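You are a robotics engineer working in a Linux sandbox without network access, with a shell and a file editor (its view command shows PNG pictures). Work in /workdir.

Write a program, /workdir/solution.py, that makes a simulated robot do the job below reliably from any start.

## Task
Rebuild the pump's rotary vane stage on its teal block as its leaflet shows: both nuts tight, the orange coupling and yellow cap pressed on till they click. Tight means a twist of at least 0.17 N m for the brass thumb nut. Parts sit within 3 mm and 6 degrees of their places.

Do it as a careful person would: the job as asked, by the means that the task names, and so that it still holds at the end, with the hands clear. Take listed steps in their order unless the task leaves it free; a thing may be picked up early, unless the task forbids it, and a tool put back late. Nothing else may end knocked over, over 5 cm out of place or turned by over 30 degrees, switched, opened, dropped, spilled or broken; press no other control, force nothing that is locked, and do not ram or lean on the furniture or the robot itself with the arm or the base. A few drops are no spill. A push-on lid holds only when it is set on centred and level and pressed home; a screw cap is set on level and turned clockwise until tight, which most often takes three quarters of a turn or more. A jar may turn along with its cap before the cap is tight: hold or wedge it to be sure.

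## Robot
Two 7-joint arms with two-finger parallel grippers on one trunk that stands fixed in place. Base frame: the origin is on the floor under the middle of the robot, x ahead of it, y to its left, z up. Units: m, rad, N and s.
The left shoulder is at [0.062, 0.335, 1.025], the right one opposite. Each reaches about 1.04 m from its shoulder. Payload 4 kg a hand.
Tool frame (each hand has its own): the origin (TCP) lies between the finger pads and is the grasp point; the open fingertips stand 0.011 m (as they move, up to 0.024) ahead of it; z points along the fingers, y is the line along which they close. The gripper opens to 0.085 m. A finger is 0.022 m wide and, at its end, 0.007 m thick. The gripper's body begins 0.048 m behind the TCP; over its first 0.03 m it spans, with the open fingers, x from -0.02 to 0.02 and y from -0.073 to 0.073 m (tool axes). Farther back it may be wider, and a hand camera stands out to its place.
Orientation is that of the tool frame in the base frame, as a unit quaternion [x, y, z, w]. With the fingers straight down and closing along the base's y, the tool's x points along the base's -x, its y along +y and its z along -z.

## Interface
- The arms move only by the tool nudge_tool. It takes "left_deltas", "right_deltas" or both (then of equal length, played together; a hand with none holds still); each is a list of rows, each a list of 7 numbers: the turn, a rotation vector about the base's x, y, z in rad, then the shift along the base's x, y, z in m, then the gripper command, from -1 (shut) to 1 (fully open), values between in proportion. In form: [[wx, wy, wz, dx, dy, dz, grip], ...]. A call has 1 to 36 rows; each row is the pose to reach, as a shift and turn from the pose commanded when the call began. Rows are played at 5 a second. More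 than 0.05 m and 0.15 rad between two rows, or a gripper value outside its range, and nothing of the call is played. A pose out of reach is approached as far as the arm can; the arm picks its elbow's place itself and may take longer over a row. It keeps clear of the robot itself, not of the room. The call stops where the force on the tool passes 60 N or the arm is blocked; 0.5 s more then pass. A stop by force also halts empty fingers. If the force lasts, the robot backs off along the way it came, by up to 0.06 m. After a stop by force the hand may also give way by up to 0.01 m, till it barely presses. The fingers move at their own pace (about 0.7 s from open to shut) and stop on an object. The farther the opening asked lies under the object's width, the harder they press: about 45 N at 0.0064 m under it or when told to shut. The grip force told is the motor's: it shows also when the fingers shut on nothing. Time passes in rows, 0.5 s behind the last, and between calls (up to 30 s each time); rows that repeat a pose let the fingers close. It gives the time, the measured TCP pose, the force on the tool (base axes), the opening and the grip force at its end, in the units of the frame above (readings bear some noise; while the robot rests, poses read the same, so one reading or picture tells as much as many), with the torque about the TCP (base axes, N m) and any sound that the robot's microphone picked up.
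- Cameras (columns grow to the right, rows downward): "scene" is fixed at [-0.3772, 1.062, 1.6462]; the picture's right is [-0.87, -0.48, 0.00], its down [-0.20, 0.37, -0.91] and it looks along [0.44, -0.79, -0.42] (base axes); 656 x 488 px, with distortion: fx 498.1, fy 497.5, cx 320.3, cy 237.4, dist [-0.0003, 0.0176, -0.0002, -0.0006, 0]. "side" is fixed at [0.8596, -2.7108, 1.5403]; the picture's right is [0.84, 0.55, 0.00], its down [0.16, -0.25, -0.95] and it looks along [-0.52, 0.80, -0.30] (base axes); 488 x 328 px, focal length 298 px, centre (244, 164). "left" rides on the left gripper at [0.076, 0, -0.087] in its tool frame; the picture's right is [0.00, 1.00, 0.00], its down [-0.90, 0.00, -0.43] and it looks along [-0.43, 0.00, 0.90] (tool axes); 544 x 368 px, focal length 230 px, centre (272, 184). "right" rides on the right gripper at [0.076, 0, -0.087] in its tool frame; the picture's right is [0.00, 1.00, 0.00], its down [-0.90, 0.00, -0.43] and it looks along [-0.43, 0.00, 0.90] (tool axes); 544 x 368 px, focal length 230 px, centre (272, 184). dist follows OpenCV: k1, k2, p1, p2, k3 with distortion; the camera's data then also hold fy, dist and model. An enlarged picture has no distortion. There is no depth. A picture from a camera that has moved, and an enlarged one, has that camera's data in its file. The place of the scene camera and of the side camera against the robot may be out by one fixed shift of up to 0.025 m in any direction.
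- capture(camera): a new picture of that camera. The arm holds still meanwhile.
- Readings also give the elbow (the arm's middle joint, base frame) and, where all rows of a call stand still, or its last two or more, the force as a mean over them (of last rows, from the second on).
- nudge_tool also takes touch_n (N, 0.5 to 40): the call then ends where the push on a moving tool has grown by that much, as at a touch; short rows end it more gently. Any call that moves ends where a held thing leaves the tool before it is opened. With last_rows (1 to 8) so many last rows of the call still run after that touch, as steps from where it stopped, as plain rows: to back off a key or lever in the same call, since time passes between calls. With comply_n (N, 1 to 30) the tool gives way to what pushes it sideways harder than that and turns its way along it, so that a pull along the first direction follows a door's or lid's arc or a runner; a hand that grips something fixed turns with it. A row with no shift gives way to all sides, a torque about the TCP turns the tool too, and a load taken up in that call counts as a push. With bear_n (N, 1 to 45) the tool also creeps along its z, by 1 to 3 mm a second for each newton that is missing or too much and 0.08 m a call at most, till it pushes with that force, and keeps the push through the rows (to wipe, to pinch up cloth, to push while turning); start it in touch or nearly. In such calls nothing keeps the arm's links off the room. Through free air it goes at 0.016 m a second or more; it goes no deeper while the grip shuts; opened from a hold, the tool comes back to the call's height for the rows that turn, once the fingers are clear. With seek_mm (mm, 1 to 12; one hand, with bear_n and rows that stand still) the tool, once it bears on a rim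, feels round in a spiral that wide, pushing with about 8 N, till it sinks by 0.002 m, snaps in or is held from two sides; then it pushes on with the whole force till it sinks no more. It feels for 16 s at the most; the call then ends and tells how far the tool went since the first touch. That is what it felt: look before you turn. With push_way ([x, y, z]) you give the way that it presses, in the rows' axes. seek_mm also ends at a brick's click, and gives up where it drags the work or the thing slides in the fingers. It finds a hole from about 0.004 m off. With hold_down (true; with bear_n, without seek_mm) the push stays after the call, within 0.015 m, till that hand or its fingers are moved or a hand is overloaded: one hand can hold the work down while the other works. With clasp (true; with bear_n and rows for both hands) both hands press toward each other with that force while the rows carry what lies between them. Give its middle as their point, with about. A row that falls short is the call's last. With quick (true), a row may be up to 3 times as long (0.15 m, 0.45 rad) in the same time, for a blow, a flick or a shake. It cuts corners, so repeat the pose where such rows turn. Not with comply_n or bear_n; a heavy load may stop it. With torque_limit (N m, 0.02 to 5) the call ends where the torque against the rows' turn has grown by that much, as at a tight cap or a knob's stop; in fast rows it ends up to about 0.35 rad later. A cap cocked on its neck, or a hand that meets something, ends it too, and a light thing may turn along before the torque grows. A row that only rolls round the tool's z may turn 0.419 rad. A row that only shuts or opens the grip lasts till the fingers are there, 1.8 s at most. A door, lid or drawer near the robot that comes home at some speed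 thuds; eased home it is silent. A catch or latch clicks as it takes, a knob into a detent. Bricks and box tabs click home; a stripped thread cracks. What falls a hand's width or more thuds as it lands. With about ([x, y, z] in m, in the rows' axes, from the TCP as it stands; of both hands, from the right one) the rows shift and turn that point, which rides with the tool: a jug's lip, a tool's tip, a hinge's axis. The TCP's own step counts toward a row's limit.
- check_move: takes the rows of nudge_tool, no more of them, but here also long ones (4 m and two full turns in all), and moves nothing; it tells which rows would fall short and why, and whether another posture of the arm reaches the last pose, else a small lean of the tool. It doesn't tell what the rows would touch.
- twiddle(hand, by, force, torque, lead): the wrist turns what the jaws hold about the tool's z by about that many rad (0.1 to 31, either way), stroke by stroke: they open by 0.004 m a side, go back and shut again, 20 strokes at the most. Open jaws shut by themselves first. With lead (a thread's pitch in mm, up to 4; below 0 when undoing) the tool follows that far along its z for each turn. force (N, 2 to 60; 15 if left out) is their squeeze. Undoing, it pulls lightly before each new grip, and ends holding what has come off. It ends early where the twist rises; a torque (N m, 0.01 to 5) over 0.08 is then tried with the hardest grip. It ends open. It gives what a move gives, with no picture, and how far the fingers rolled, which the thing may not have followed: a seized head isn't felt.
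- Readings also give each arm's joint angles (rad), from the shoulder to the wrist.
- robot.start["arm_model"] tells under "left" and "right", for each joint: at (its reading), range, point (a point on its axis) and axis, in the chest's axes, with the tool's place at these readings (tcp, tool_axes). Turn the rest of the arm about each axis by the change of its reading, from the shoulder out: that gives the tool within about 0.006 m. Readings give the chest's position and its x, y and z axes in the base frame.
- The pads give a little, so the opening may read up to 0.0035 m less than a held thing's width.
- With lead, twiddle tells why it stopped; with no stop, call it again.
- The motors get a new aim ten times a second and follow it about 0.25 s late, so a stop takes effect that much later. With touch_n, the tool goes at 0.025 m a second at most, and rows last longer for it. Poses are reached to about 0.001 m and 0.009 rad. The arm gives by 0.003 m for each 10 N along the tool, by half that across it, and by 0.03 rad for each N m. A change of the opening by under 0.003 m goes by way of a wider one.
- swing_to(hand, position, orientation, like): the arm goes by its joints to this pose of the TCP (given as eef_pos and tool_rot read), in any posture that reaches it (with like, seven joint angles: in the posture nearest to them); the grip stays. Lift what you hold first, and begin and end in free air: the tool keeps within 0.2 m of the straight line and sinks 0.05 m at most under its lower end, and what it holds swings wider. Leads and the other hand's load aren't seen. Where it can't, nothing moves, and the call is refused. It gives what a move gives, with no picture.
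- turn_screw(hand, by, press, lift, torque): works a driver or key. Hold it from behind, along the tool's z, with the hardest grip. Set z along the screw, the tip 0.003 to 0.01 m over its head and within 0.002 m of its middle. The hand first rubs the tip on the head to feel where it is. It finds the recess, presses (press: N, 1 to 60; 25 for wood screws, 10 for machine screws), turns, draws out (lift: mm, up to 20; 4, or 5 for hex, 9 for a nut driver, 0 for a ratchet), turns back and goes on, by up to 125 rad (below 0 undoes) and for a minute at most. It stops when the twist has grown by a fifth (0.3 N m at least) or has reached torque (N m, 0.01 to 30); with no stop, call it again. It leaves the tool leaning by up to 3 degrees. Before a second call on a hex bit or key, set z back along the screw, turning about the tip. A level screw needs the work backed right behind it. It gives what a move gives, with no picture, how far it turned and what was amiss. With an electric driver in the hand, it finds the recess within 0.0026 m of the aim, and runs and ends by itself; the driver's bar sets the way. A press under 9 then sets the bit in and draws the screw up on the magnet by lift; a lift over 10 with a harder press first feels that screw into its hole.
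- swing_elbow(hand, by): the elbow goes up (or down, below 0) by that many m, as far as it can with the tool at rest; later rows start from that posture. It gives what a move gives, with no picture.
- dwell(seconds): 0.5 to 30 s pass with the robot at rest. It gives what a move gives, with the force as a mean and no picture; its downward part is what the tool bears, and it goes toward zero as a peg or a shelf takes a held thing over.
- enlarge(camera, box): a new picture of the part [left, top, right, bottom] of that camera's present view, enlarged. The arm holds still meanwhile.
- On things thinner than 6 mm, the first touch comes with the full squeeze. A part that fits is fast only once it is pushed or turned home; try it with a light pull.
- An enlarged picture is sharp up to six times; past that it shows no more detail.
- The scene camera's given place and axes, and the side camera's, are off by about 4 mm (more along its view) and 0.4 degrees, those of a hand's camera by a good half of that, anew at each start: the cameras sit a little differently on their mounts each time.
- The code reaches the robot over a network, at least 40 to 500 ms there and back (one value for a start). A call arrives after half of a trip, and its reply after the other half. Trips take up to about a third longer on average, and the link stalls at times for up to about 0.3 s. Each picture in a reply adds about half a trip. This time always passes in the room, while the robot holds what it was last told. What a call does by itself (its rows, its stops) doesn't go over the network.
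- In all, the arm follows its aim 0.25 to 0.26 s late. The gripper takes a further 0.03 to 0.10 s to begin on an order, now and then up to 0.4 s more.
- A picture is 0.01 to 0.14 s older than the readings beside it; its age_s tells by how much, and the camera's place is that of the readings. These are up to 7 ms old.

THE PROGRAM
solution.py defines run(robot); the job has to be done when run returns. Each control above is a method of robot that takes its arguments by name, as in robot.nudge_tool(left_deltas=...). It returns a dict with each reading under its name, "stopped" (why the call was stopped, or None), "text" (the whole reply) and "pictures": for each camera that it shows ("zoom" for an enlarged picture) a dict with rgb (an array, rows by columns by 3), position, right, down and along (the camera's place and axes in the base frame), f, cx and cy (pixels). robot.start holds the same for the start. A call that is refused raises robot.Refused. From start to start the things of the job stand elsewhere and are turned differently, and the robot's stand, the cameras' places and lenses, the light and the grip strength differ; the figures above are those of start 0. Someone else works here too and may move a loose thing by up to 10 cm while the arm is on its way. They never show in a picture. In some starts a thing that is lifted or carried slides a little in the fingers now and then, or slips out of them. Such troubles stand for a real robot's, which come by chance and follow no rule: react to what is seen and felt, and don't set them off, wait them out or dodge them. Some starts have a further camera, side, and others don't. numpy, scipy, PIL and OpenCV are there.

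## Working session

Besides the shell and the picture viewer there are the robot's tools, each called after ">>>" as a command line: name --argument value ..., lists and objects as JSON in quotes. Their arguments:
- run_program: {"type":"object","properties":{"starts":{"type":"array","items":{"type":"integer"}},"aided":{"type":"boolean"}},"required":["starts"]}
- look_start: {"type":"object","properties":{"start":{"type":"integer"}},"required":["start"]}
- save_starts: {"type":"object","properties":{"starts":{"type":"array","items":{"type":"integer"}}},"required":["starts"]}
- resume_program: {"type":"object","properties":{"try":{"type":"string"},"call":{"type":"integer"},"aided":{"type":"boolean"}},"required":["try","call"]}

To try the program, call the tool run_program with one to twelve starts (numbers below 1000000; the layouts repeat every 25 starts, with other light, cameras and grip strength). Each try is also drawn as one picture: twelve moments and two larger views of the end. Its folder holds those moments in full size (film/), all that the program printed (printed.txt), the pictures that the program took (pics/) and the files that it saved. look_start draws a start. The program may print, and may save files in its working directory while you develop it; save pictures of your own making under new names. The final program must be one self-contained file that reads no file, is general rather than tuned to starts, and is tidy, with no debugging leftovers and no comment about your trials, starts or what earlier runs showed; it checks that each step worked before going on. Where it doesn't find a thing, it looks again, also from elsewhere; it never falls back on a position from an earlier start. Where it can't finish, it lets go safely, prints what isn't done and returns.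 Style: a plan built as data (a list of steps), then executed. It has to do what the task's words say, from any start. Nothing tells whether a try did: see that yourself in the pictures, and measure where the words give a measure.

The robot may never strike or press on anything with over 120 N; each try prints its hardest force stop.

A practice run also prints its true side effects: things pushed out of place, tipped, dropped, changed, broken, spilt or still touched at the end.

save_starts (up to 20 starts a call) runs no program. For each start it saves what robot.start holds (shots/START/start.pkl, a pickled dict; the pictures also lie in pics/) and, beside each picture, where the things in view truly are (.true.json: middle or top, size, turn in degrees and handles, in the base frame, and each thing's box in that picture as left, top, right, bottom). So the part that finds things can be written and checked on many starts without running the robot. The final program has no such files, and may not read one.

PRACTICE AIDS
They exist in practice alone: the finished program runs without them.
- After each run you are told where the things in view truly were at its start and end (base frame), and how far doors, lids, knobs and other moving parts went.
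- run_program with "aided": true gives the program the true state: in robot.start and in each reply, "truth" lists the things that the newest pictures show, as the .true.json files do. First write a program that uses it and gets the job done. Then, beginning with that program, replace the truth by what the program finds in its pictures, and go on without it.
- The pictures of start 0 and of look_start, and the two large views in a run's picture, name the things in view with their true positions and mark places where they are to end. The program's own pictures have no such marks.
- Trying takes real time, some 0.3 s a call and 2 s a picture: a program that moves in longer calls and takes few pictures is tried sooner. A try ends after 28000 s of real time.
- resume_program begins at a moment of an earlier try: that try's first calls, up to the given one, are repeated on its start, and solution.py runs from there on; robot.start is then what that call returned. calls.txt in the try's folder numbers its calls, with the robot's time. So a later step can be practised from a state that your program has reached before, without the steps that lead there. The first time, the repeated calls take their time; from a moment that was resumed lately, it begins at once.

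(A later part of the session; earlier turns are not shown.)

View /workdir/dev/check_vanes2.png

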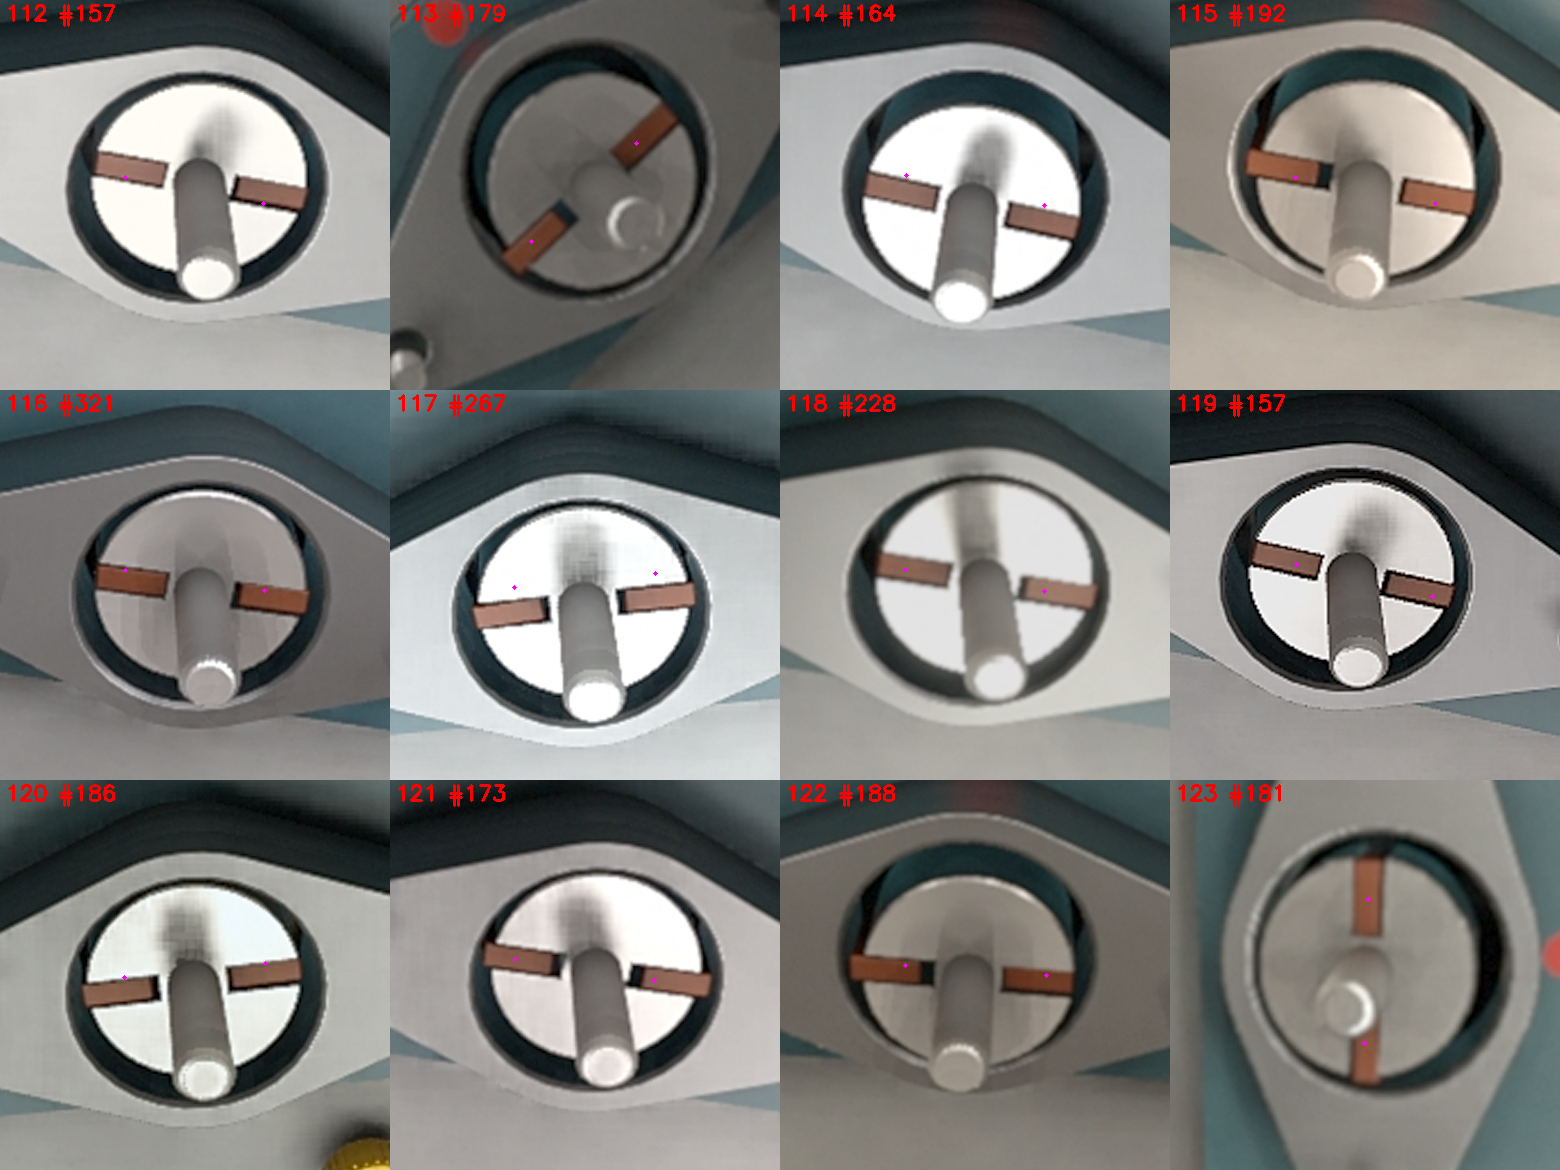

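View /workdir/dev/check_rest2.png

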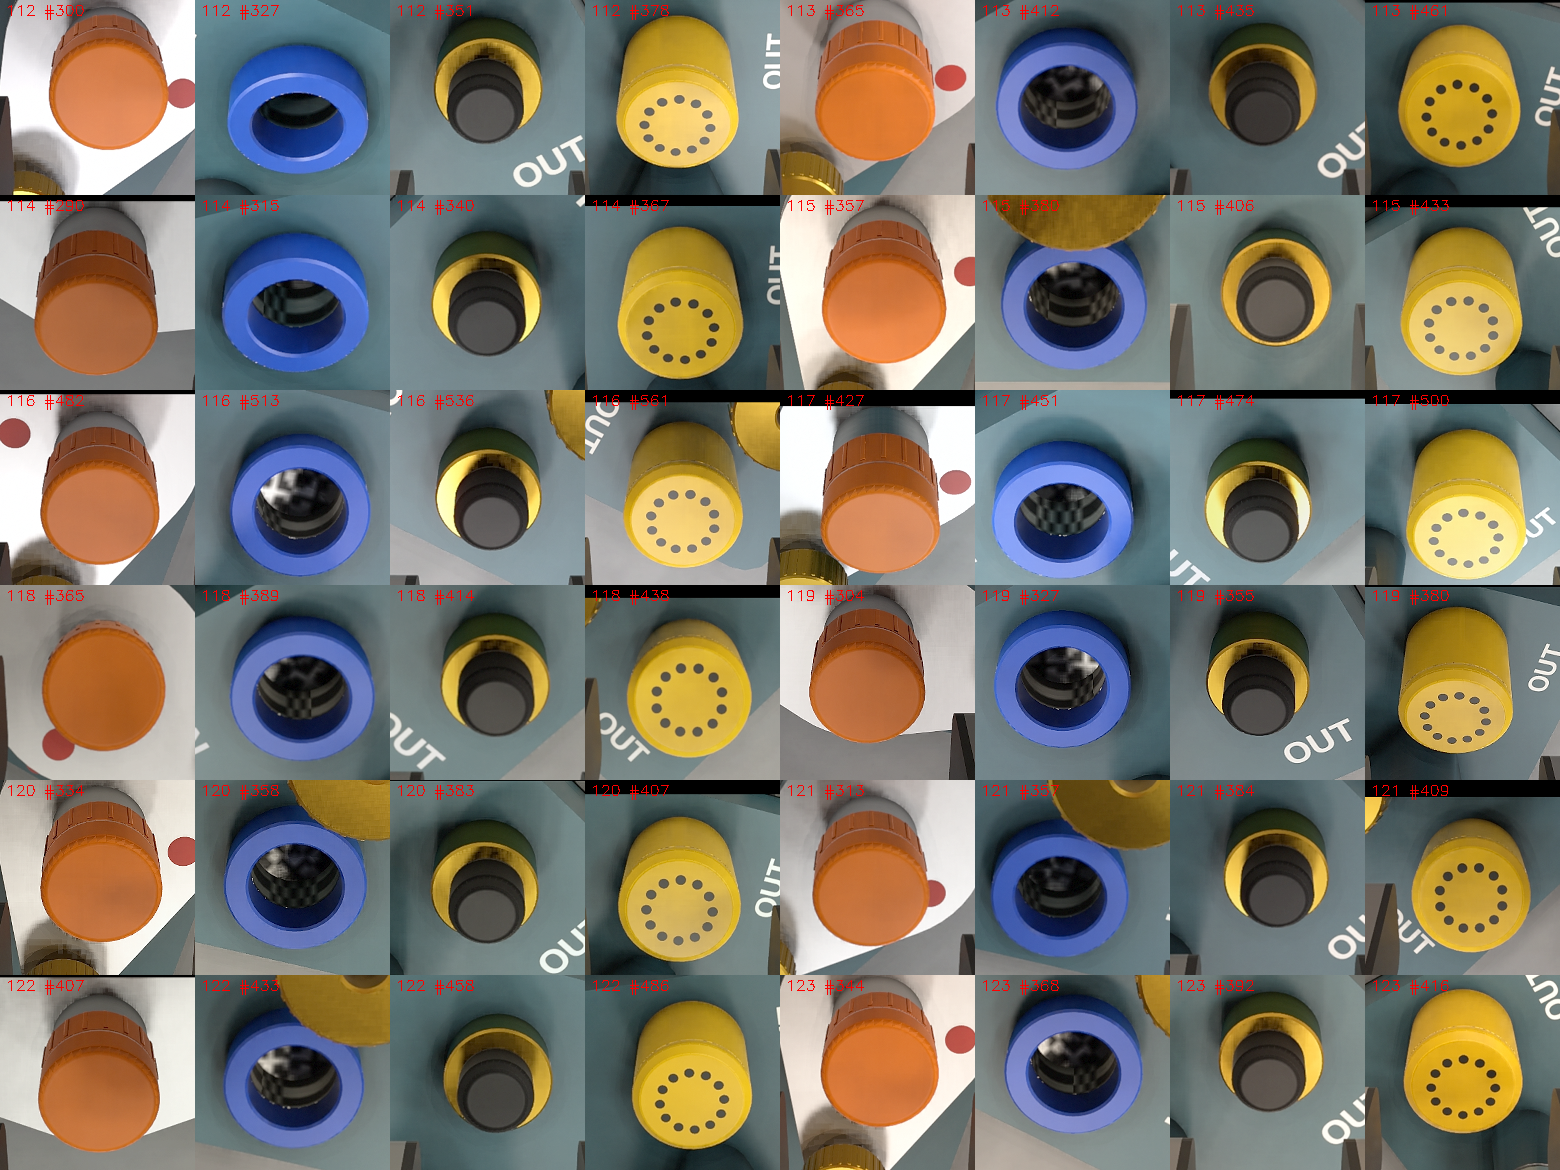

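View /workdir/dev/check_troubles2.png

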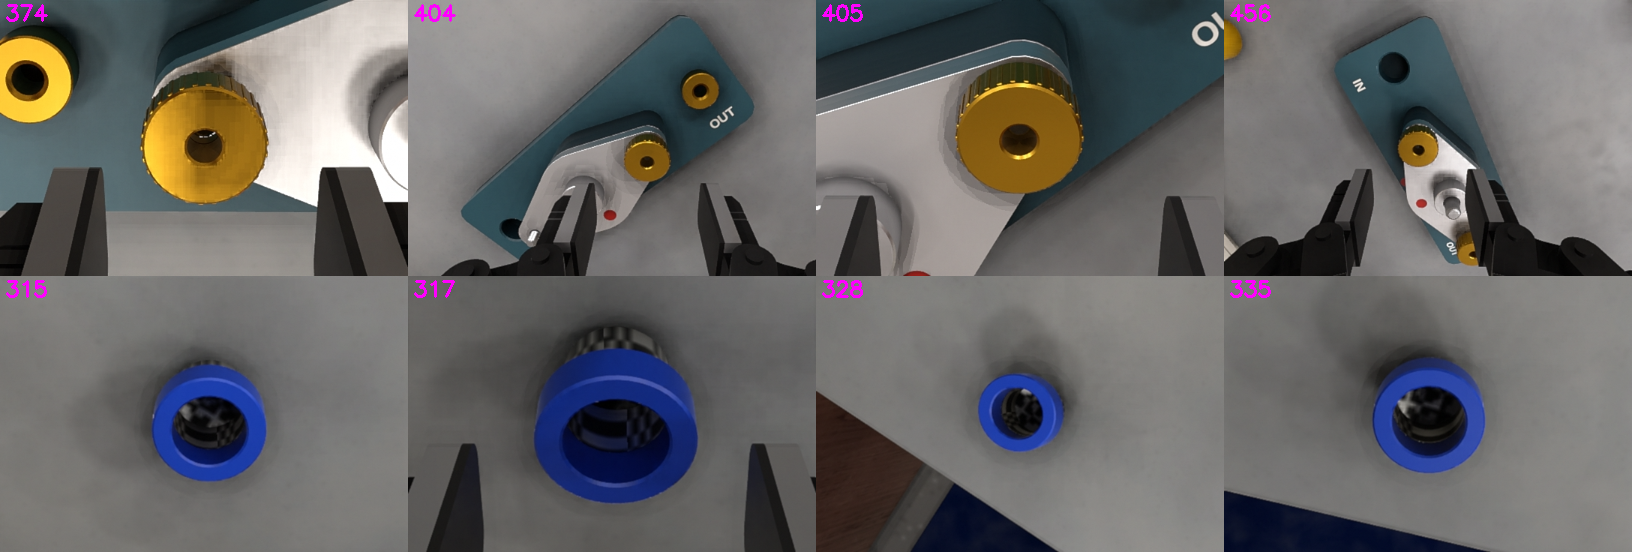

